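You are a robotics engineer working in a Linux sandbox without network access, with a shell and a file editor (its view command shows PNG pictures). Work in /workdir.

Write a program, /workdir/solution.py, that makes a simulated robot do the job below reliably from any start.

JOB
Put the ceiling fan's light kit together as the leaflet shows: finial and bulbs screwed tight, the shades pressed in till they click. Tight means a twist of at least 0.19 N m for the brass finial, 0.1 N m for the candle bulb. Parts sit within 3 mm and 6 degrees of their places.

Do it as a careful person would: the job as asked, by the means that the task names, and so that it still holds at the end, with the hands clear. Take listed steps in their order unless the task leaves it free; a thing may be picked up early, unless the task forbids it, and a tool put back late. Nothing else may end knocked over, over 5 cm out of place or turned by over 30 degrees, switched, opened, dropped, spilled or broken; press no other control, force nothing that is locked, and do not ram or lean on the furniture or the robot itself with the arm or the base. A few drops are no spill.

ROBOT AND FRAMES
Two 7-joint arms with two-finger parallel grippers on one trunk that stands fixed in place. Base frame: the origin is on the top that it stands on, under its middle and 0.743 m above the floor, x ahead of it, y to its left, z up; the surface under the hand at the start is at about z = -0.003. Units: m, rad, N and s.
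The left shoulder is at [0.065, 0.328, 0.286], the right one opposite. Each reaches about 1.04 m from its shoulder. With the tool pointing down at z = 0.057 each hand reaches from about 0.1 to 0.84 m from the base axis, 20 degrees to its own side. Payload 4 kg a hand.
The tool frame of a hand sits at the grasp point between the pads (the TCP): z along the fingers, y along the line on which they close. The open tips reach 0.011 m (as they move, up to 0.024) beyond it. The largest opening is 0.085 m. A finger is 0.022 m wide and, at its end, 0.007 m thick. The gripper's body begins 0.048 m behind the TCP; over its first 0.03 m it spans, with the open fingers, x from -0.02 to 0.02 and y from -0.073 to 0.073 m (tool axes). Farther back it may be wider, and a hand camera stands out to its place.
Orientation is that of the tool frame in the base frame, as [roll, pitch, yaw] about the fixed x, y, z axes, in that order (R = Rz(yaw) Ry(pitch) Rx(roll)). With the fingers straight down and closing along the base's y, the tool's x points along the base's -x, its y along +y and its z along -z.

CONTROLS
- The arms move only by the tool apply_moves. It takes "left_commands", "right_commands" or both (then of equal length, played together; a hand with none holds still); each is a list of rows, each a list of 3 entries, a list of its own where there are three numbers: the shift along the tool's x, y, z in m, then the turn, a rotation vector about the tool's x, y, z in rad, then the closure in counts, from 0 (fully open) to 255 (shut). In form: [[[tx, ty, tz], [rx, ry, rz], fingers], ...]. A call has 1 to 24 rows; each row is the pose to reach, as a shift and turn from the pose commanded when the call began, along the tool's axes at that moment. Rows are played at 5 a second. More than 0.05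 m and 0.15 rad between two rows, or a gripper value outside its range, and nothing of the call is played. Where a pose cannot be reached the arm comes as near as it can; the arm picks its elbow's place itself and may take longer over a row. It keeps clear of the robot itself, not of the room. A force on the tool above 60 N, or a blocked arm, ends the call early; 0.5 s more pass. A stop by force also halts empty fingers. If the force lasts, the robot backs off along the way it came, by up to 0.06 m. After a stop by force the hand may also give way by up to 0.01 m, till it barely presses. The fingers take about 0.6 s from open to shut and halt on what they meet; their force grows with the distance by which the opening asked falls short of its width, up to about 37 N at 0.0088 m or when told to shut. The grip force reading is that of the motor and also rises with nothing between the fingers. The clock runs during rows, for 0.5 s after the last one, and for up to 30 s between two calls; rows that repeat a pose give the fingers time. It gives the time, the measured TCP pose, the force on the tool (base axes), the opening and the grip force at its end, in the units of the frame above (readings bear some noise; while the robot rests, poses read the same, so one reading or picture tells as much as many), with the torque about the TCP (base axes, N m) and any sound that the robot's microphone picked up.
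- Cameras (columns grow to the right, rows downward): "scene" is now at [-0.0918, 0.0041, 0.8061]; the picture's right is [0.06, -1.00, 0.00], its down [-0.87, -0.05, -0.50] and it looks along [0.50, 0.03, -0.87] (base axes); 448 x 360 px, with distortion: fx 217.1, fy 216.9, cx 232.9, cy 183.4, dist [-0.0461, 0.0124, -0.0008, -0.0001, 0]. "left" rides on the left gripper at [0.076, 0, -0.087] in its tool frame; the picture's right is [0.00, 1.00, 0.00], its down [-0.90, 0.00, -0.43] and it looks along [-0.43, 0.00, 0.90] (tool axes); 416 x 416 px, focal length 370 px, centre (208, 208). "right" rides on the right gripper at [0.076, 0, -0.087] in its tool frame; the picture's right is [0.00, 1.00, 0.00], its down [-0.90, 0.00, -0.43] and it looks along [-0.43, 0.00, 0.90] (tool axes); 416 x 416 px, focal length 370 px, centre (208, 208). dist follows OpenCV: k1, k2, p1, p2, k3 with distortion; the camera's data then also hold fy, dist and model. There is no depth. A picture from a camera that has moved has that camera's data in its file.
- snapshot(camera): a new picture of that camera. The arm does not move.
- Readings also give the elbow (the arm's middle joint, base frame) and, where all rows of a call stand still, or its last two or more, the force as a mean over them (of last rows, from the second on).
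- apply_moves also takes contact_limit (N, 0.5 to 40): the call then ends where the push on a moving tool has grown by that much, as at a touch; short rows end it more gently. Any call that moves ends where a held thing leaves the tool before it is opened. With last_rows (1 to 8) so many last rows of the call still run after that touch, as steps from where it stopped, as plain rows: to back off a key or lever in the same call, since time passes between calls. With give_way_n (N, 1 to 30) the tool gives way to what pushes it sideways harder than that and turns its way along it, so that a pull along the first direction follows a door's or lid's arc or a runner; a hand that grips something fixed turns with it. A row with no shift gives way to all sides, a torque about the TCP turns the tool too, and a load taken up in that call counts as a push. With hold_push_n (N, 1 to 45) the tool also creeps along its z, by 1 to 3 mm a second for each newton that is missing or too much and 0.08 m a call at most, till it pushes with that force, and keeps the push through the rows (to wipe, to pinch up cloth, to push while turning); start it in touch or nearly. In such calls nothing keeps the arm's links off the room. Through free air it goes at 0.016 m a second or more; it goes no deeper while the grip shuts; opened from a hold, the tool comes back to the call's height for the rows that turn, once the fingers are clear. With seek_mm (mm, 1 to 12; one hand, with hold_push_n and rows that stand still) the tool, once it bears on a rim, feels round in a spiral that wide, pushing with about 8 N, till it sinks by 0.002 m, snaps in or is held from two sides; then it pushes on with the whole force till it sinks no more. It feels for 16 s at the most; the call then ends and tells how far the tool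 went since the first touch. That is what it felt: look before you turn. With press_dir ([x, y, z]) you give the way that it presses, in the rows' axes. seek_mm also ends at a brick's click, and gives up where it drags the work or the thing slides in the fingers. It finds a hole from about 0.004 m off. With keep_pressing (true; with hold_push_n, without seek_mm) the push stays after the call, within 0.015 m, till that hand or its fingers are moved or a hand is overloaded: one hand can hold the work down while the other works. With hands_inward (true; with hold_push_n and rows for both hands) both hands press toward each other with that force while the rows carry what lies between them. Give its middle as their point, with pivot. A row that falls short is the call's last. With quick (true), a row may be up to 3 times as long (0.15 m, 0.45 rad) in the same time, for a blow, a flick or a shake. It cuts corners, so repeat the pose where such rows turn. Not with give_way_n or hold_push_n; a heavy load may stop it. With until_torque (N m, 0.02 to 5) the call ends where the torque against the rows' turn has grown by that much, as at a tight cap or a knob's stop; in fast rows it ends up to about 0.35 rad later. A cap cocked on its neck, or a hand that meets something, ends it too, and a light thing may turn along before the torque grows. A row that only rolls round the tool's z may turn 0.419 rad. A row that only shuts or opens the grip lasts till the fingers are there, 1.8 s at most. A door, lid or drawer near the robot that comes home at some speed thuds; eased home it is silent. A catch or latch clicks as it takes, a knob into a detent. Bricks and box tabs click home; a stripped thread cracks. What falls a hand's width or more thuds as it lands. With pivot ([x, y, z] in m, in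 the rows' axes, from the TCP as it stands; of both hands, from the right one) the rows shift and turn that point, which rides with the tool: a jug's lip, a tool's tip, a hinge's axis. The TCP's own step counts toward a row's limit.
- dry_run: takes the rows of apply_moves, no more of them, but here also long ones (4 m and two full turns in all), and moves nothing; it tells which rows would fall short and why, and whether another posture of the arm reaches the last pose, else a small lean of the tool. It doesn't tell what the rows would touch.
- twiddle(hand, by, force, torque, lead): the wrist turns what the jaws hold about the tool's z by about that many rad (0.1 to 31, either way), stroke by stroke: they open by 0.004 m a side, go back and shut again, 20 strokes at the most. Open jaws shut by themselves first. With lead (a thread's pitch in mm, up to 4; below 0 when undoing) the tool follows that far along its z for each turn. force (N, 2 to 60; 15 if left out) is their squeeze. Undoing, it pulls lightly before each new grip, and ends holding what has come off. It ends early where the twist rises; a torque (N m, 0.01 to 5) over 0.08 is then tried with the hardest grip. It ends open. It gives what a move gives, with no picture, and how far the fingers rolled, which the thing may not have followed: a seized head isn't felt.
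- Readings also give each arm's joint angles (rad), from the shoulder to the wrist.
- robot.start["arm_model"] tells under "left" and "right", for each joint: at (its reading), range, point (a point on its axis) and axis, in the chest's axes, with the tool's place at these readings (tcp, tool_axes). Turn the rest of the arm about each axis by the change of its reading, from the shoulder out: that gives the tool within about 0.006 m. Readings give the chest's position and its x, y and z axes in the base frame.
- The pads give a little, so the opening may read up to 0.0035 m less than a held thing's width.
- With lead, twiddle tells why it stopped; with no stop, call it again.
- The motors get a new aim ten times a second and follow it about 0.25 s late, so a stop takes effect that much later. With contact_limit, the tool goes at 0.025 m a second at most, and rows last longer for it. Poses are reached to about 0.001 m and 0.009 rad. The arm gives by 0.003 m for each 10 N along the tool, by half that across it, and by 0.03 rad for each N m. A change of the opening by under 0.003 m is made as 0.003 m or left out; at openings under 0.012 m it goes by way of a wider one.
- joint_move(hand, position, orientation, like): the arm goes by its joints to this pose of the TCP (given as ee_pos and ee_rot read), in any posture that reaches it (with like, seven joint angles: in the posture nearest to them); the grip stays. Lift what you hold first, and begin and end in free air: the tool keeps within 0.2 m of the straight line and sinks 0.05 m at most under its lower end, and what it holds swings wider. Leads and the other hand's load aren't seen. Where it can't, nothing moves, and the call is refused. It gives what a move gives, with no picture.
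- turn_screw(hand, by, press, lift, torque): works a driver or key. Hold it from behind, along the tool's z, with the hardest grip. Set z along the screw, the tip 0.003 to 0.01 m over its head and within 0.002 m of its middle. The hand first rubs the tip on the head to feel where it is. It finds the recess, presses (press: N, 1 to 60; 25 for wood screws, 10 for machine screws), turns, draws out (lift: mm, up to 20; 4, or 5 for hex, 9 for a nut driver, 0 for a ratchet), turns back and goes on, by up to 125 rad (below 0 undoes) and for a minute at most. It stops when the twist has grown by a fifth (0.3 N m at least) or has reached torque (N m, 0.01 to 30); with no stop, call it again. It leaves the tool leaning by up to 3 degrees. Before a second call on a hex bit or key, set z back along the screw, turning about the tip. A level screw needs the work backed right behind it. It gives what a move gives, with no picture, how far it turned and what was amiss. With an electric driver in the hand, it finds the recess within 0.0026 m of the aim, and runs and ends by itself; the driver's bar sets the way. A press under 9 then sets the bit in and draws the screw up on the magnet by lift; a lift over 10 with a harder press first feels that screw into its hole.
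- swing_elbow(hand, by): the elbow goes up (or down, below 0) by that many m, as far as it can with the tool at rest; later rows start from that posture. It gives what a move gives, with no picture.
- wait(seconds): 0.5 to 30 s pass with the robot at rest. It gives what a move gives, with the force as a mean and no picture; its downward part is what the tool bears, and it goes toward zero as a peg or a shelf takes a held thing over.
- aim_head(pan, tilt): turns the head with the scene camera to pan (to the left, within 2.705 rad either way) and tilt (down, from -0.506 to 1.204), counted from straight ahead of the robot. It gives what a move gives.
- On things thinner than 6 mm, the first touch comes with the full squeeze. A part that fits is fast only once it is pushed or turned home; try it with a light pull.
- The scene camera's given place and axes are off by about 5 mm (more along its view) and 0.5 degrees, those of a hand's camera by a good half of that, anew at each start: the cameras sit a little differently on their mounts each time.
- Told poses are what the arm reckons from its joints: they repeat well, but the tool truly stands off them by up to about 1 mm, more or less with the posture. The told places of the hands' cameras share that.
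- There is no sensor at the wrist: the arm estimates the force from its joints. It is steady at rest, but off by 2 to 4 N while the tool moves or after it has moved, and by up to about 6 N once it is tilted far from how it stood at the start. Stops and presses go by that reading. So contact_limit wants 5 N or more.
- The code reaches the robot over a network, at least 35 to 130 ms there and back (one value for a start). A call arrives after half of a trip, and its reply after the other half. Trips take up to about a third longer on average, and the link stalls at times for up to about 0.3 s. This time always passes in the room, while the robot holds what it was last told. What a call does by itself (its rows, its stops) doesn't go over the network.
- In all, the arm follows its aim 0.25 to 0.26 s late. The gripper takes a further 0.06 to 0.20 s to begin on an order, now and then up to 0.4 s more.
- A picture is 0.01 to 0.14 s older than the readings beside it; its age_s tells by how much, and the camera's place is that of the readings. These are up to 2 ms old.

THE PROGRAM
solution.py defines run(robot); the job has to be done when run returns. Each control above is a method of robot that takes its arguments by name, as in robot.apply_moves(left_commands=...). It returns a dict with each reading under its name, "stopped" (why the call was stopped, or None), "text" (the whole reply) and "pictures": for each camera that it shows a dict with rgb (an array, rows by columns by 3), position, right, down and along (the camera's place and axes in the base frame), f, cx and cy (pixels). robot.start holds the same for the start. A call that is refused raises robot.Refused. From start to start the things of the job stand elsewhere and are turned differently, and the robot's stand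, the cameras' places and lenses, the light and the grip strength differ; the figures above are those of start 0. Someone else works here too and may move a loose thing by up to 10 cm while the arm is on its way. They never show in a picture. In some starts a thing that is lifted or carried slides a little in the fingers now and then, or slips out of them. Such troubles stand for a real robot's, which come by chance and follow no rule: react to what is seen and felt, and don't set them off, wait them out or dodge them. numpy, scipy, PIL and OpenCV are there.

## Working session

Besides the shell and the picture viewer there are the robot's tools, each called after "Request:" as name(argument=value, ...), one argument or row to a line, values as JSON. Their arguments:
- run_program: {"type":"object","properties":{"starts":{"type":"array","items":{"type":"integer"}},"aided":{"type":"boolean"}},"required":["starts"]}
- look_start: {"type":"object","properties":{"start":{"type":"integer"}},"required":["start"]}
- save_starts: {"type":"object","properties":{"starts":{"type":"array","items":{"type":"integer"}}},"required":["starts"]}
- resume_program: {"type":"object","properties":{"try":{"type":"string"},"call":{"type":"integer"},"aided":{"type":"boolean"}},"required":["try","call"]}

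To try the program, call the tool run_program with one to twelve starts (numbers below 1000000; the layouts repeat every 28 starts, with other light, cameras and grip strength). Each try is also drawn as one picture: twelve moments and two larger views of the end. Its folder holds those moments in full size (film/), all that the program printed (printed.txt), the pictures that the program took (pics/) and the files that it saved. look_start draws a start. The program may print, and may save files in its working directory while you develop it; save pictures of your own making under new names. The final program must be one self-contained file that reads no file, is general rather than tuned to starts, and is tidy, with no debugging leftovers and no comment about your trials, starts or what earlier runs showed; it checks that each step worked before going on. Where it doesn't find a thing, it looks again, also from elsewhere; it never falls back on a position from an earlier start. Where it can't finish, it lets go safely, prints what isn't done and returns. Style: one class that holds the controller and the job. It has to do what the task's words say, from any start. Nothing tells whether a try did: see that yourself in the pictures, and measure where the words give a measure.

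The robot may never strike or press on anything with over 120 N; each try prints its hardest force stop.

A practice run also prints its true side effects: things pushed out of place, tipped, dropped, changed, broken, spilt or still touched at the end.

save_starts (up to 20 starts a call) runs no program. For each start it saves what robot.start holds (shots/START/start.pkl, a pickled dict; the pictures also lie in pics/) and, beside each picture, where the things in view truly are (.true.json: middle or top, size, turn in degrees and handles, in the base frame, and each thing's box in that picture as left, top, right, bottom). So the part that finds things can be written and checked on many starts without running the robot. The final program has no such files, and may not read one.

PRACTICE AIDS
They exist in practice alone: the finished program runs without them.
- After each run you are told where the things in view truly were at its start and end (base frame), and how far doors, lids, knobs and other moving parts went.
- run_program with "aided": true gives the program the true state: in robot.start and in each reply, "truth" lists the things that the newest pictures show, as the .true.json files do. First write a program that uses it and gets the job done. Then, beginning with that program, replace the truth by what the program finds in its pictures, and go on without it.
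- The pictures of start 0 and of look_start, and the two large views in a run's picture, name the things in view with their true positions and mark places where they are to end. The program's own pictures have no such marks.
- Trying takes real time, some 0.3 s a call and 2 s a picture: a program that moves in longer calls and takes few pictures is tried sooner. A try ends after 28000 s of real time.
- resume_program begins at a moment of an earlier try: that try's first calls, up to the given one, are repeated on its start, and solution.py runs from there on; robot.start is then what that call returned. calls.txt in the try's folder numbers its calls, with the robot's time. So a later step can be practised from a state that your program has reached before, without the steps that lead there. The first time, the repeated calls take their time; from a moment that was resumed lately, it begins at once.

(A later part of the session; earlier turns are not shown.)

Request:
run_program(
  starts=[319,330,331,332,334,335,345,1012,2000,5000,7017,7025],
)

```text
start 319: the simulator could not run this start; take another

start 330: the program ran to its end; ended at 1655 s after 698 calls; force stops 0; side effects: none; picture: runs/062_start330/film.png
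truly, at the start (base frame, m): fan light fitter middle [0.503, 0.182, 0.037], turned -171.0 degrees; brass centre cover middle [0.295, 0.339, 0.012], turned -175.0 degrees; brass finial middle [0.145, 0.282, 0.008], turned 142.0 degrees; candle bulb middle [0.225, 0.224, 0.016], turned 96.0 degrees; candle bulb middle [0.248, 0.133, 0.017], turned -33.0 degrees; candle bulb middle [0.164, 0.201, 0.011], turned 160.0 degrees; candle bulb middle [0.312, 0.11, 0.011], turned 17.0 degrees; amber tulip shade middle [0.876, 0.37, 0.043], turned -135.0 degrees; amber tulip shade middle [0.71, 0.359, 0.043], turned -70.0 degrees; amber tulip shade middle [0.866, 0.242, 0.043], turned -1.0 degrees; amber tulip shade middle [0.738, 0.251, 0.043], turned -175.0 degrees; fan light leaflet middle [0.537, -0.114, 0.127], turned -173.0 degrees; bulb board middle [0.267, 0.255, 0.006], turned -175.0 degrees
truly, at the end (base frame, m): fan light fitter middle [0.498, 0.186, 0.037], turned -175.0 degrees; brass centre cover middle [0.498, 0.186, 0.054], turned 121.0 degrees; brass finial middle [0.498, 0.186, 0.083], turned 6.0 degrees; candle bulb middle [0.437, 0.114, 0.088], turned 103.0 degrees; candle bulb middle [0.558, 0.258, 0.088], turned 101.0 degrees; candle bulb middle [0.425, 0.247, 0.088], turned 38.0 degrees; candle bulb middle [0.57, 0.126, 0.088], turned 79.0 degrees; amber tulip shade middle [0.437, 0.114, 0.079], turned 63.0 degrees; amber tulip shade middle [0.57, 0.126, 0.079], turned -129.0 degrees; amber tulip shade middle [0.425, 0.247, 0.079], turned 163.0 degrees; amber tulip shade middle [0.558, 0.258, 0.079], turned 110.0 degrees; keep carton short first flap middle [0.544, -0.454, 0.196], turned to 133.3 degrees (shut 0.0, open 190.0); keep carton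 long front flap middle [0.387, -0.657, 0.153], turned to 185.2 degrees (shut 0.0, open 190.0)
truly, parts that move: keep carton short first flap turns from 0 (shut) to 190 (open) degrees: 133.3 at the start, 133.3 to 133.3 on the way, 133.3 at the end; keep carton long front flap turns from 0 (shut) to 190 (open) degrees: 185.2 at the start, 185.2 to 185.2 on the way, 185.2 at the end
The light kit is put together.

start 331: the simulator could not run this start; take another

start 332: the program ran to its end; ended at 1664 s after 690 calls; force stops 0; side effects: none; picture: runs/062_start332/film.png
truly, at the start (base frame, m): fan light fitter middle [0.525, 0.12, 0.034], turned 158.0 degrees; brass centre cover middle [0.318, 0.315, 0.011], turned 177.0 degrees; brass finial middle [0.212, 0.316, 0.013], turned -171.0 degrees; candle bulb middle [0.325, 0.214, 0.015], turned 134.0 degrees; candle bulb middle [0.222, 0.023, 0.01], turned -117.0 degrees; candle bulb middle [0.249, 0.258, 0.042], turned 177.0 degrees; candle bulb middle [0.246, 0.188, 0.042], turned 177.0 degrees; amber tulip shade middle [0.88, 0.354, 0.04], turned -122.0 degrees; amber tulip shade middle [0.731, 0.337, 0.04], turned 163.0 degrees; amber tulip shade middle [0.848, 0.202, 0.04], turned 178.0 degrees; amber tulip shade middle [0.74, 0.21, 0.04], turned 81.0 degrees; fan light leaflet middle [0.449, -0.152, 0.128], turned -169.0 degrees; bulb board middle [0.282, 0.242, 0.005], turned 177.0 degrees
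truly, at the end (base frame, m): fan light fitter middle [0.519, 0.122, 0.034], turned 152.0 degrees; brass centre cover middle [0.52, 0.122, 0.05], turned 143.0 degrees; brass finial middle [0.519, 0.122, 0.076], turned -178.0 degrees; candle bulb middle [0.436, 0.095, 0.081], turned -38.0 degrees; candle bulb middle [0.545, 0.038, 0.081], turned -56.0 degrees; candle bulb middle [0.493, 0.205, 0.081], turned -144.0 degrees; candle bulb middle [0.602, 0.148, 0.081], turned 94.0 degrees; amber tulip shade middle [0.436, 0.095, 0.073], turned 75.0 degrees; amber tulip shade middle [0.602, 0.148, 0.073], turned 120.0 degrees; amber tulip shade middle [0.545, 0.038, 0.073], turned 73.0 degrees; amber tulip shade middle [0.493, 0.205, 0.073], turned 169.0 degrees; keep carton short first flap middle [0.514, -0.483, 0.19], turned to 140.8 degrees (shut 0.0, open 190.0); keep carton long front flap middle [0.35, -0.681, 0.179], turned to 158.4 degrees (shut 0.0, open 190.0)
truly, parts that move: keep carton short first flap turns from 0 (shut) to 190 (open) degrees: 140.8 at the start, 140.8 to 140.8 on the way, 140.8 at the end; keep carton long front flap turns from 0 (shut) to 190 (open) degrees: 158.4 at the start, 158.4 to 158.4 on the way, 158.4 at the end; keep carton long rear flap turns from 0 (shut) to 190 (open) degrees: 186.3 at the start, 186.3 to 186.3 on the way, 186.3 at the end
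The light kit is put together.

start 334: the program ran to its end; ended at 1832 s after 759 calls; force stops 0; side effects: none; picture: runs/062_start334/film.png
truly, at the start (base frame, m): fan light fitter middle [0.566, -0.093, 0.035], turned -93.0 degrees; brass centre cover middle [0.729, -0.315, 0.009], turned -6.0 degrees; brass finial middle [0.761, -0.195, 0.011], turned 24.0 degrees; candle bulb middle [0.736, -0.249, 0.043], turned -6.0 degrees; candle bulb middle [0.725, -0.124, 0.014], turned -34.0 degrees; candle bulb middle [0.844, -0.261, 0.014], turned 126.0 degrees; candle bulb middle [0.816, -0.146, 0.014], turned 0.0 degrees; amber tulip shade middle [0.168, -0.255, 0.041], turned -170.0 degrees; amber tulip shade middle [0.314, -0.285, 0.041], turned -102.0 degrees; amber tulip shade middle [0.189, -0.123, 0.041], turned 156.0 degrees; amber tulip shade middle [0.322, -0.151, 0.041], turned -2.0 degrees; fan light leaflet middle [0.656, 0.172, 0.125], turned 6.0 degrees; shade board middle [0.261, -0.207, -0.005], turned -2.0 degrees
truly, at the end (base frame, m): fan light fitter middle [0.576, -0.096, 0.035], turned -101.0 degrees; brass centre cover middle [0.576, -0.096, 0.052], turned 15.0 degrees; brass finial middle [0.576, -0.096, 0.081], turned -154.0 degrees; candle bulb middle [0.629, -0.175, 0.086], turned -132.0 degrees; candle bulb middle [0.496, -0.149, 0.086], turned 119.0 degrees; candle bulb middle [0.655, -0.042, 0.086], turned 54.0 degrees; candle bulb middle [0.523, -0.016, 0.086], turned 151.0 degrees; amber tulip shade middle [0.523, -0.016, 0.078], turned -75.0 degrees; amber tulip shade middle [0.655, -0.042, 0.078], turned 77.0 degrees; amber tulip shade middle [0.496, -0.149, 0.078], turned -118.0 degrees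; amber tulip shade middle [0.629, -0.175, 0.078], turned 163.0 degrees; keep carton long rear flap middle [0.426, 0.707, 0.178], turned to 167.1 degrees (shut 0.0, open 190.0); keep carton short first flap middle [0.601, 0.49, 0.191], turned to 149.5 degrees (shut 0.0, open 190.0)
truly, parts that move: keep carton long rear flap turns from 0 (shut) to 190 (open) degrees: 167.1 at the start, 167.1 to 167.1 on the way, 167.1 at the end; keep carton short first flap turns from 0 (shut) to 190 (open) degrees: 149.5 at the start, 149.5 to 149.5 on the way, 149.5 at the end; keep carton long front flap turns from 0 (shut) to 190 (open) degrees: 161.3 at the start, 161.3 to 161.3 on the way, 161.3 at the end
The light kit is put together.

start 335: the simulator could not run this start; take another

start 345: the program ran to its end; ended at 1825 s after 761 calls; force stops 0; side effects: none; picture: runs/062_start345/film.png
truly, at the start (base frame, m): fan light fitter middle [0.482, 0.105, 0.033], turned -110.0 degrees; brass centre cover middle [0.274, 0.312, 0.008], turned 180.0 degrees; brass finial middle [0.198, 0.311, 0.01], turned 36.0 degrees; candle bulb middle [0.273, 0.246, 0.041], turned 180.0 degrees; candle bulb middle [0.234, 0.113, 0.013], turned 57.0 degrees; candle bulb middle [0.071, 0.204, 0.007], turned 30.0 degrees; candle bulb middle [0.058, 0.152, 0.007], turned 11.0 degrees; amber tulip shade middle [0.883, 0.252, 0.039], turned -2.0 degrees; amber tulip shade middle [0.691, 0.283, 0.039], turned 179.0 degrees; amber tulip shade middle [0.703, 0.035, 0.033], turned -85.0 degrees; amber tulip shade middle [0.765, 0.146, 0.039], turned -176.0 degrees; fan light leaflet middle [0.464, -0.202, 0.123], turned -179.0 degrees; bulb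 board middle [0.237, 0.231, 0.002], turned 180.0 degrees
truly, at the end (base frame, m): fan light fitter middle [0.48, 0.104, 0.033], turned -115.0 degrees; brass centre cover middle [0.481, 0.104, 0.05], turned 145.0 degrees; brass finial middle [0.48, 0.104, 0.079], turned -71.0 degrees; candle bulb middle [0.57, 0.137, 0.084], turned -153.0 degrees; candle bulb middle [0.447, 0.194, 0.084], turned -136.0 degrees; candle bulb middle [0.39, 0.072, 0.084], turned -179.0 degrees; candle bulb middle [0.513, 0.014, 0.084], turned 128.0 degrees; amber tulip shade middle [0.39, 0.072, 0.076], turned -152.0 degrees; amber tulip shade middle [0.447, 0.194, 0.076], turned -106.0 degrees; amber tulip shade middle [0.513, 0.014, 0.076], turned -132.0 degrees; amber tulip shade middle [0.57, 0.137, 0.076], turned -103.0 degrees; keep carton short first flap middle [0.433, -0.492, 0.209], turned to 135.6 degrees (shut 0.0, open 190.0); keep carton long front flap middle [0.239, -0.695, 0.18], turned to 170.1 degrees (shut 0.0, open 190.0); keep carton long rear flap middle [0.602, -0.701, 0.214], turned to 134.7 degrees (shut 0.0, open 190.0)
truly, parts that move: keep carton short first flap turns from 0 (shut) to 190 (open) degrees: 135.6 at the start, 135.6 to 135.6 on the way, 135.6 at the end; keep carton long front flap turns from 0 (shut) to 190 (open) degrees: 170.1 at the start, 170.1 to 170.1 on the way, 170.1 at the end; keep carton long rear flap turns from 0 (shut) to 190 (open) degrees: 134.7 at the start, 134.7 to 134.7 on the way, 134.7 at the end
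The light kit is put together.

start 1012: the program ran to its end; ended at 1831 s after 755 calls; force stops 0; side effects: none; picture: runs/062_start1012/film.png
truly, at the start (base frame, m): fan light fitter middle [0.424, 0.008, 0.038], turned -177.0 degrees; brass centre cover middle [0.277, 0.243, 0.014], turned 176.0 degrees; brass finial middle [0.171, 0.236, 0.016], turned -6.0 degrees; candle bulb middle [0.216, 0.151, 0.019], turned 15.0 degrees; candle bulb middle [0.235, 0.094, 0.019], turned 89.0 degrees; candle bulb middle [0.094, 0.21, 0.013], turned -41.0 degrees; candle bulb middle [0.161, 0.07, 0.019], turned 87.0 degrees; amber tulip shade middle [0.874, 0.202, 0.044], turned -126.0 degrees; amber tulip shade middle [0.71, 0.208, 0.044], turned 131.0 degrees; amber tulip shade middle [0.807, 0.055, 0.044], turned 173.0 degrees; amber tulip shade middle [0.697, -0.077, 0.038], turned -68.0 degrees; fan light leaflet middle [0.372, -0.243, 0.131], turned 171.0 degrees; bulb board middle [0.237, 0.17, 0.009], turned 176.0 degrees
truly, at the end (base frame, m): fan light fitter middle [0.423, 0.009, 0.038], turned 178.0 degrees; brass centre cover middle [0.423, 0.009, 0.054], turned 142.0 degrees; brass finial middle [0.423, 0.009, 0.081], turned -59.0 degrees; candle bulb middle [0.362, 0.075, 0.086], turned -121.0 degrees; candle bulb middle [0.485, -0.056, 0.086], turned -21.0 degrees; candle bulb middle [0.358, -0.052, 0.086], turned -157.0 degrees; candle bulb middle [0.489, 0.071, 0.086], turned 30.0 degrees; amber tulip shade middle [0.358, -0.052, 0.078], turned 71.0 degrees; amber tulip shade middle [0.485, -0.056, 0.078], turned 72.0 degrees; amber tulip shade middle [0.362, 0.075, 0.078], turned 24.0 degrees; amber tulip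 shade middle [0.489, 0.071, 0.078], turned 98.0 degrees; keep carton short first flap middle [0.36, -0.557, 0.172], turned to 160.5 degrees (shut 0.0, open 190.0); keep carton long front flap middle [0.174, -0.734, 0.186], turned to 150.1 degrees (shut 0.0, open 190.0); keep carton long rear flap middle [0.499, -0.772, 0.186], turned to 150.1 degrees (shut 0.0, open 190.0)
truly, parts that move: keep carton short first flap turns from 0 (shut) to 190 (open) degrees: 160.5 at the start, 160.5 to 160.5 on the way, 160.5 at the end; keep carton long front flap turns from 0 (shut) to 190 (open) degrees: 150.1 at the start, 150.1 to 150.1 on the way, 150.1 at the end; keep carton long rear flap turns from 0 (shut) to 190 (open) degrees: 150.1 at the start, 150.1 to 150.1 on the way, 150.1 at the end
The light kit is put together.

start 2000: the program ran to its end; ended at 1718 s after 709 calls; force stops 0; side effects: none; picture: runs/062_start2000/film.png
truly, at the start (base frame, m): fan light fitter middle [0.531, 0.192, 0.038], turned -55.0 degrees; brass centre cover middle [0.297, 0.357, 0.014], turned -174.0 degrees; brass finial middle [0.225, 0.339, 0.015], turned -11.0 degrees; candle bulb middle [0.321, 0.26, 0.018], turned 68.0 degrees; candle bulb middle [0.422, 0.166, 0.012], turned 175.0 degrees; candle bulb middle [0.214, 0.242, 0.018], turned 82.0 degrees; candle bulb middle [0.2, 0.185, 0.018], turned 103.0 degrees; amber tulip shade middle [0.872, 0.41, 0.045], turned 66.0 degrees; amber tulip shade middle [0.725, 0.374, 0.045], turned -173.0 degrees; amber tulip shade middle [0.88, 0.25, 0.045], turned -175.0 degrees; amber tulip shade middle [0.759, 0.111, 0.031], turned 21.0 degrees; fan light leaflet middle [0.533, -0.08, 0.13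], turned -169.0 degrees; bulb board middle [0.27, 0.275, 0.008], turned -174.0 degrees
truly, at the end (base frame, m): fan light fitter middle [0.525, 0.192, 0.038], turned -60.0 degrees; brass centre cover middle [0.526, 0.192, 0.055], turned 138.0 degrees; brass finial middle [0.525, 0.192, 0.083], turned -33.0 degrees; candle bulb middle [0.614, 0.169, 0.088], turned 3.0 degrees; candle bulb middle [0.501, 0.103, 0.088], turned 13.0 degrees; candle bulb middle [0.436, 0.216, 0.088], turned 176.0 degrees; candle bulb middle [0.549, 0.281, 0.088], turned 130.0 degrees; amber tulip shade middle [0.614, 0.169, 0.079], turned -57.0 degrees; amber tulip shade middle [0.549, 0.281, 0.079], turned -130.0 degrees; amber tulip shade middle [0.436, 0.216, 0.079], turned 25.0 degrees; amber tulip shade middle [0.501, 0.103, 0.079], turned 126.0 degrees; keep carton long front flap middle [0.423, -0.649, 0.184], turned to 157.1 degrees (shut 0.0, open 190.0); keep carton short first flap middle [0.569, -0.424, 0.167], turned to 169.5 degrees (shut 0.0, open 190.0)
truly, parts that move: keep carton short first flap turns from 0 (shut) to 190 (open) degrees: 169.5 at the start, 169.5 to 169.5 on the way, 169.5 at the end; keep carton long front flap turns from 0 (shut) to 190 (open) degrees: 157.1 at the start, 157.1 to 157.1 on the way, 157.1 at the end; keep carton long rear flap turns from 0 (shut) to 190 (open) degrees: 174.7 at the start, 174.7 to 174.7 on the way, 174.7 at the end
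The light kit is put together.

start 5000: the program ran to its end; ended at 1855 s after 796 calls; force stops 0; side effects: none; picture: runs/062_start5000/film.png
truly, at the start (base frame, m): fan light fitter middle [0.515, 0.088, 0.039], turned -62.0 degrees; brass centre cover middle [0.325, 0.273, 0.014], turned 180.0 degrees; brass finial middle [0.243, 0.274, 0.021], turned 180.0 degrees; candle bulb middle [0.324, 0.21, 0.046], turned 180.0 degrees; candle bulb middle [0.324, 0.137, 0.046], turned 180.0 degrees; candle bulb middle [0.22, 0.206, 0.019], turned 31.0 degrees; candle bulb middle [0.249, 0.062, 0.015], turned -132.0 degrees; amber tulip shade middle [0.907, 0.268, 0.045], turned -151.0 degrees; amber tulip shade middle [0.738, 0.278, 0.045], turned 97.0 degrees; amber tulip shade middle [0.869, 0.108, 0.045], turned 165.0 degrees; amber tulip shade middle [0.751, 0.152, 0.045], turned 178.0 degrees; fan light leaflet middle [0.46, -0.191, 0.13], turned -173.0 degrees; bulb board middle [0.289, 0.196, 0.008], turned 180.0 degrees
truly, at the end (base frame, m): fan light fitter middle [0.494, 0.083, 0.039], turned -68.0 degrees; brass centre cover middle [0.494, 0.084, 0.055], turned 159.0 degrees; brass finial middle [0.494, 0.083, 0.083], turned 98.0 degrees; candle bulb middle [0.578, 0.047, 0.088], turned 128.0 degrees; candle bulb middle [0.53, 0.167, 0.088], turned 142.0 degrees; candle bulb middle [0.458, -0.001, 0.088], turned -160.0 degrees; candle bulb middle [0.41, 0.119, 0.088], turned -106.0 degrees; amber tulip shade middle [0.41, 0.119, 0.08], turned 75.0 degrees; amber tulip shade middle [0.53, 0.167, 0.08], turned 39.0 degrees; amber tulip shade middle [0.458, -0.001, 0.08], turned -150.0 degrees; amber tulip shade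 middle [0.578, 0.047, 0.08], turned 44.0 degrees; keep carton short first flap middle [0.496, -0.514, 0.16], turned to 180.9 degrees (shut 0.0, open 190.0); keep carton long front flap middle [0.322, -0.725, 0.195], turned to 150.2 degrees (shut 0.0, open 190.0)
truly, parts that move: keep carton short first flap turns from 0 (shut) to 190 (open) degrees: 180.9 at the start, 180.9 to 180.9 on the way, 180.9 at the end; keep carton long front flap turns from 0 (shut) to 190 (open) degrees: 150.2 at the start, 150.2 to 150.2 on the way, 150.2 at the end; keep carton long rear flap turns from 0 (shut) to 190 (open) degrees: 164.5 at the start, 164.5 to 164.5 on the way, 164.5 at the end
Setback: the fitter is not where it was.
Setback: the fitter is not where it was.
The light kit is put together.

start 7017: the program ran to its end; ended at 1755 s after 721 calls; force stops 0; side effects: none; picture: runs/062_start7017/film.png
truly, at the start (base frame, m): fan light fitter middle [0.484, 0.073, 0.035], turned -178.0 degrees; brass centre cover middle [0.248, 0.293, 0.011], turned -178.0 degrees; brass finial middle [0.168, 0.291, 0.017], turned -178.0 degrees; candle bulb middle [0.25, 0.23, 0.043], turned -178.0 degrees; candle bulb middle [0.252, 0.158, 0.043], turned -178.0 degrees; candle bulb middle [0.028, 0.239, 0.01], turned 153.0 degrees; candle bulb middle [0.178, 0.105, 0.016], turned -142.0 degrees; amber tulip shade middle [0.84, 0.294, 0.041], turned 103.0 degrees; amber tulip shade middle [0.667, 0.295, 0.041], turned -178.0 degrees; amber tulip shade middle [0.696, 0.028, 0.035], turned 85.0 degrees; amber tulip shade middle [0.671, 0.162, 0.041], turned -178.0 degrees; fan light leaflet middle [0.555, -0.173, 0.127], turned 172.0 degrees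; bulb board middle [0.216, 0.215, 0.005], turned -178.0 degrees
truly, at the end (base frame, m): fan light fitter middle [0.484, 0.069, 0.035], turned 173.0 degrees; brass centre cover middle [0.485, 0.069, 0.051], turned 139.0 degrees; brass finial middle [0.484, 0.069, 0.079], turned -7.0 degrees; candle bulb middle [0.429, 0.14, 0.084], turned -177.0 degrees; candle bulb middle [0.556, 0.124, 0.084], turned 100.0 degrees; candle bulb middle [0.413, 0.014, 0.084], turned -86.0 degrees; candle bulb middle [0.539, -0.003, 0.084], turned 135.0 degrees; amber tulip shade middle [0.556, 0.124, 0.076], turned -33.0 degrees; amber tulip shade middle [0.539, -0.003, 0.076], turned 150.0 degrees; amber tulip shade middle [0.429, 0.14, 0.076], turned -127.0 degrees; amber tulip shade middle [0.413, 0.014, 0.076], turned -59.0 degrees; keep carton short first flap middle [0.446, -0.489, 0.149], turned to 187.7 degrees (shut 0.0, open 190.0); keep carton long front flap middle [0.288, -0.703, 0.201], turned to 138.4 degrees (shut 0.0, open 190.0); keep carton long rear flap middle [0.615, -0.694, 0.203], turned to 136.1 degrees (shut 0.0, open 190.0)
truly, parts that move: keep carton short first flap turns from 0 (shut) to 190 (open) degrees: 187.7 at the start, 187.7 to 187.7 on the way, 187.7 at the end; keep carton long rear flap turns from 0 (shut) to 190 (open) degrees: 136.1 at the start, 136.1 to 136.1 on the way, 136.1 at the end; keep carton long front flap turns from 0 (shut) to 190 (open) degrees: 138.4 at the start, 138.4 to 138.4 on the way, 138.4 at the end
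The light kit is put together.

start 7025: the program ran to its end; ended at 1773 s after 737 calls; force stops 0; side effects: none; picture: runs/062_start7025/film.png
truly, at the start (base frame, m): fan light fitter middle [0.431, 0.034, 0.035], turned -5.0 degrees; brass centre cover middle [0.277, 0.261, 0.011], turned 177.0 degrees; brass finial middle [0.197, 0.265, 0.018], turned 177.0 degrees; candle bulb middle [0.262, 0.155, 0.016], turned 17.0 degrees; candle bulb middle [0.263, 0.086, 0.016], turned 171.0 degrees; candle bulb middle [0.049, 0.158, 0.01], turned -178.0 degrees; candle bulb middle [0.201, 0.13, 0.043], turned 177.0 degrees; amber tulip shade middle [0.862, 0.203, 0.041], turned 166.0 degrees; amber tulip shade middle [0.739, 0.222, 0.041], turned -80.0 degrees; amber tulip shade middle [0.82, 0.09, 0.041], turned 177.0 degrees; amber tulip shade middle [0.716, -0.032, 0.035], turned -98.0 degrees; fan light leaflet middle [0.549, -0.237, 0.128], turned -172.0 degrees; bulb board middle [0.239, 0.186, 0.006], turned 177.0 degrees
truly, at the end (base frame, m): fan light fitter middle [0.429, 0.035, 0.035], turned -12.0 degrees; brass centre cover middle [0.43, 0.036, 0.052], turned 141.0 degrees; brass finial middle [0.429, 0.035, 0.079], turned -43.0 degrees; candle bulb middle [0.353, -0.014, 0.084], turned 177.0 degrees; candle bulb middle [0.479, -0.04, 0.084], turned -88.0 degrees; candle bulb middle [0.379, 0.111, 0.084], turned 2.0 degrees; candle bulb middle [0.505, 0.085, 0.084], turned 137.0 degrees; amber tulip shade middle [0.505, 0.085, 0.076], turned 31.0 degrees; amber tulip shade middle [0.379, 0.111, 0.076], turned 68.0 degrees; amber tulip shade middle [0.479, -0.04, 0.076], turned 27.0 degrees; amber tulip shade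 middle [0.353, -0.014, 0.076], turned 105.0 degrees; keep carton short first flap middle [0.411, -0.555, 0.184], turned to 143.3 degrees (shut 0.0, open 190.0); keep carton long front flap middle [0.249, -0.736, 0.196], turned to 132.2 degrees (shut 0.0, open 190.0); keep carton long rear flap middle [0.567, -0.753, 0.176], turned to 157.4 degrees (shut 0.0, open 190.0)
truly, parts that move: keep carton short first flap turns from 0 (shut) to 190 (open) degrees: 143.3 at the start, 143.3 to 143.3 on the way, 143.3 at the end; keep carton long rear flap turns from 0 (shut) to 190 (open) degrees: 157.4 at the start, 157.4 to 157.4 on the way, 157.4 at the end; keep carton long front flap turns from 0 (shut) to 190 (open) degrees: 132.2 at the start, 132.2 to 132.2 on the way, 132.2 at the end
The light kit is put together.
```

View /workdir/runs/062_start5000/film.png

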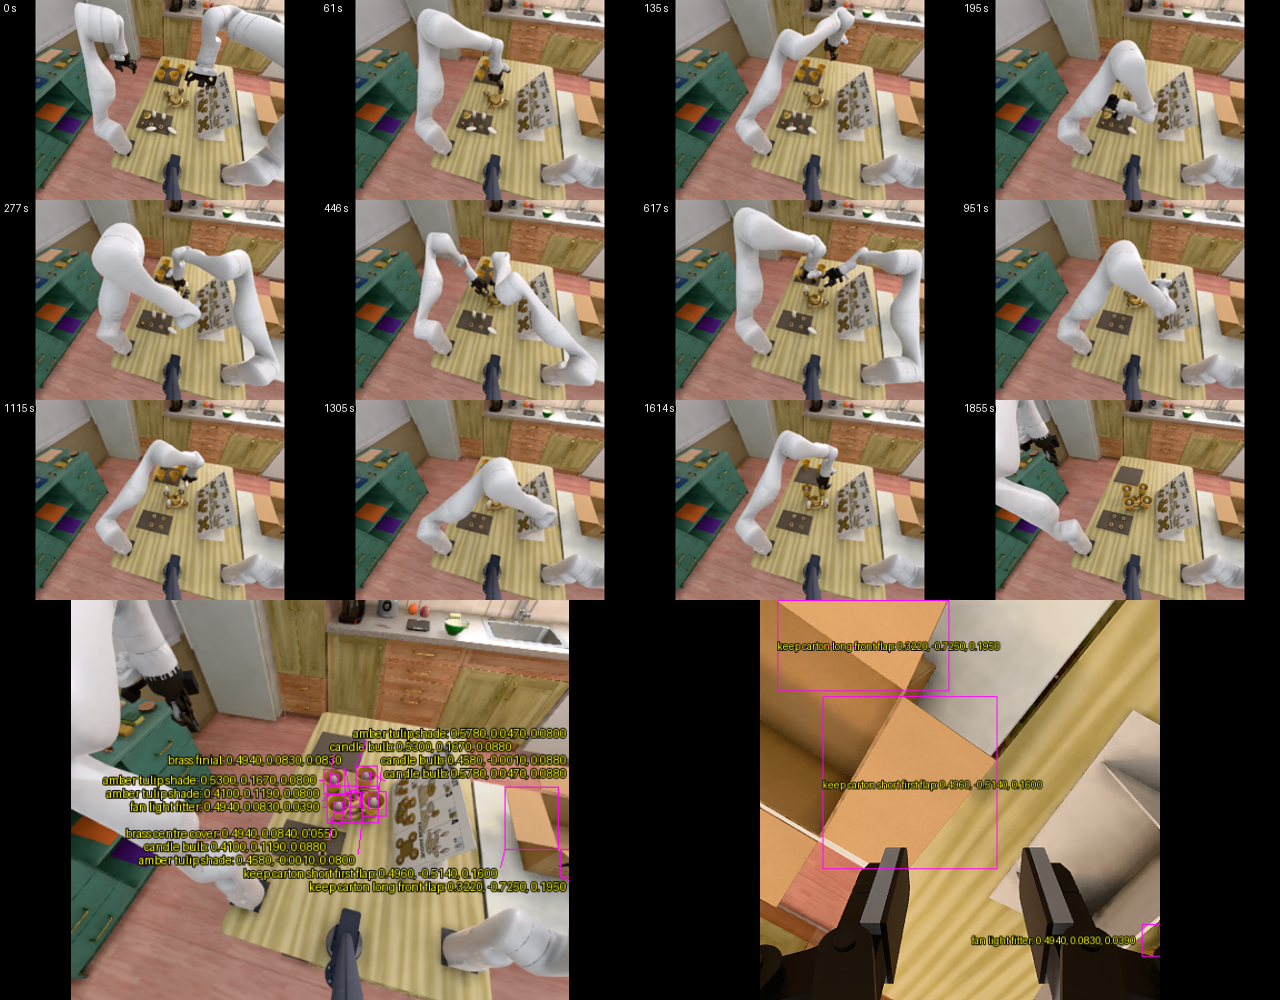

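```bash
cd /workdir && cmp solution.py runs/062_start5000/solution.py && cmp solution.py runs/061_start313/solution.py && echo "solution.py is the file that ran" && grep -c . runs/06[12]_start*/printed.txt | tr '\n' ' '
```

```text
solution.py is the file that ran
runs/061_start313/printed.txt:1 runs/061_start314/printed.txt:1 runs/061_start315/printed.txt:1 runs/061_start316/printed.txt:1 runs/061_start318/printed.txt:1 runs/061_start321/printed.txt:1 runs/061_start322/printed.txt:1 runs/061_start323/printed.txt:1 runs/061_start327/printed.txt:1 runs/061_start328/printed.txt:1 runs/061_start329/printed.txt:1 runs/062_start1012/printed.txt:1 runs/062_start2000/printed.txt:1 runs/062_start330/printed.txt:1 runs/062_start332/printed.txt:1 runs/062_start334/printed.txt:1 runs/062_start345/printed.txt:1 runs/062_start5000/printed.txt:3 runs/062_start7017/printed.txt:1 runs/062_start7025/printed.txt:1 
```

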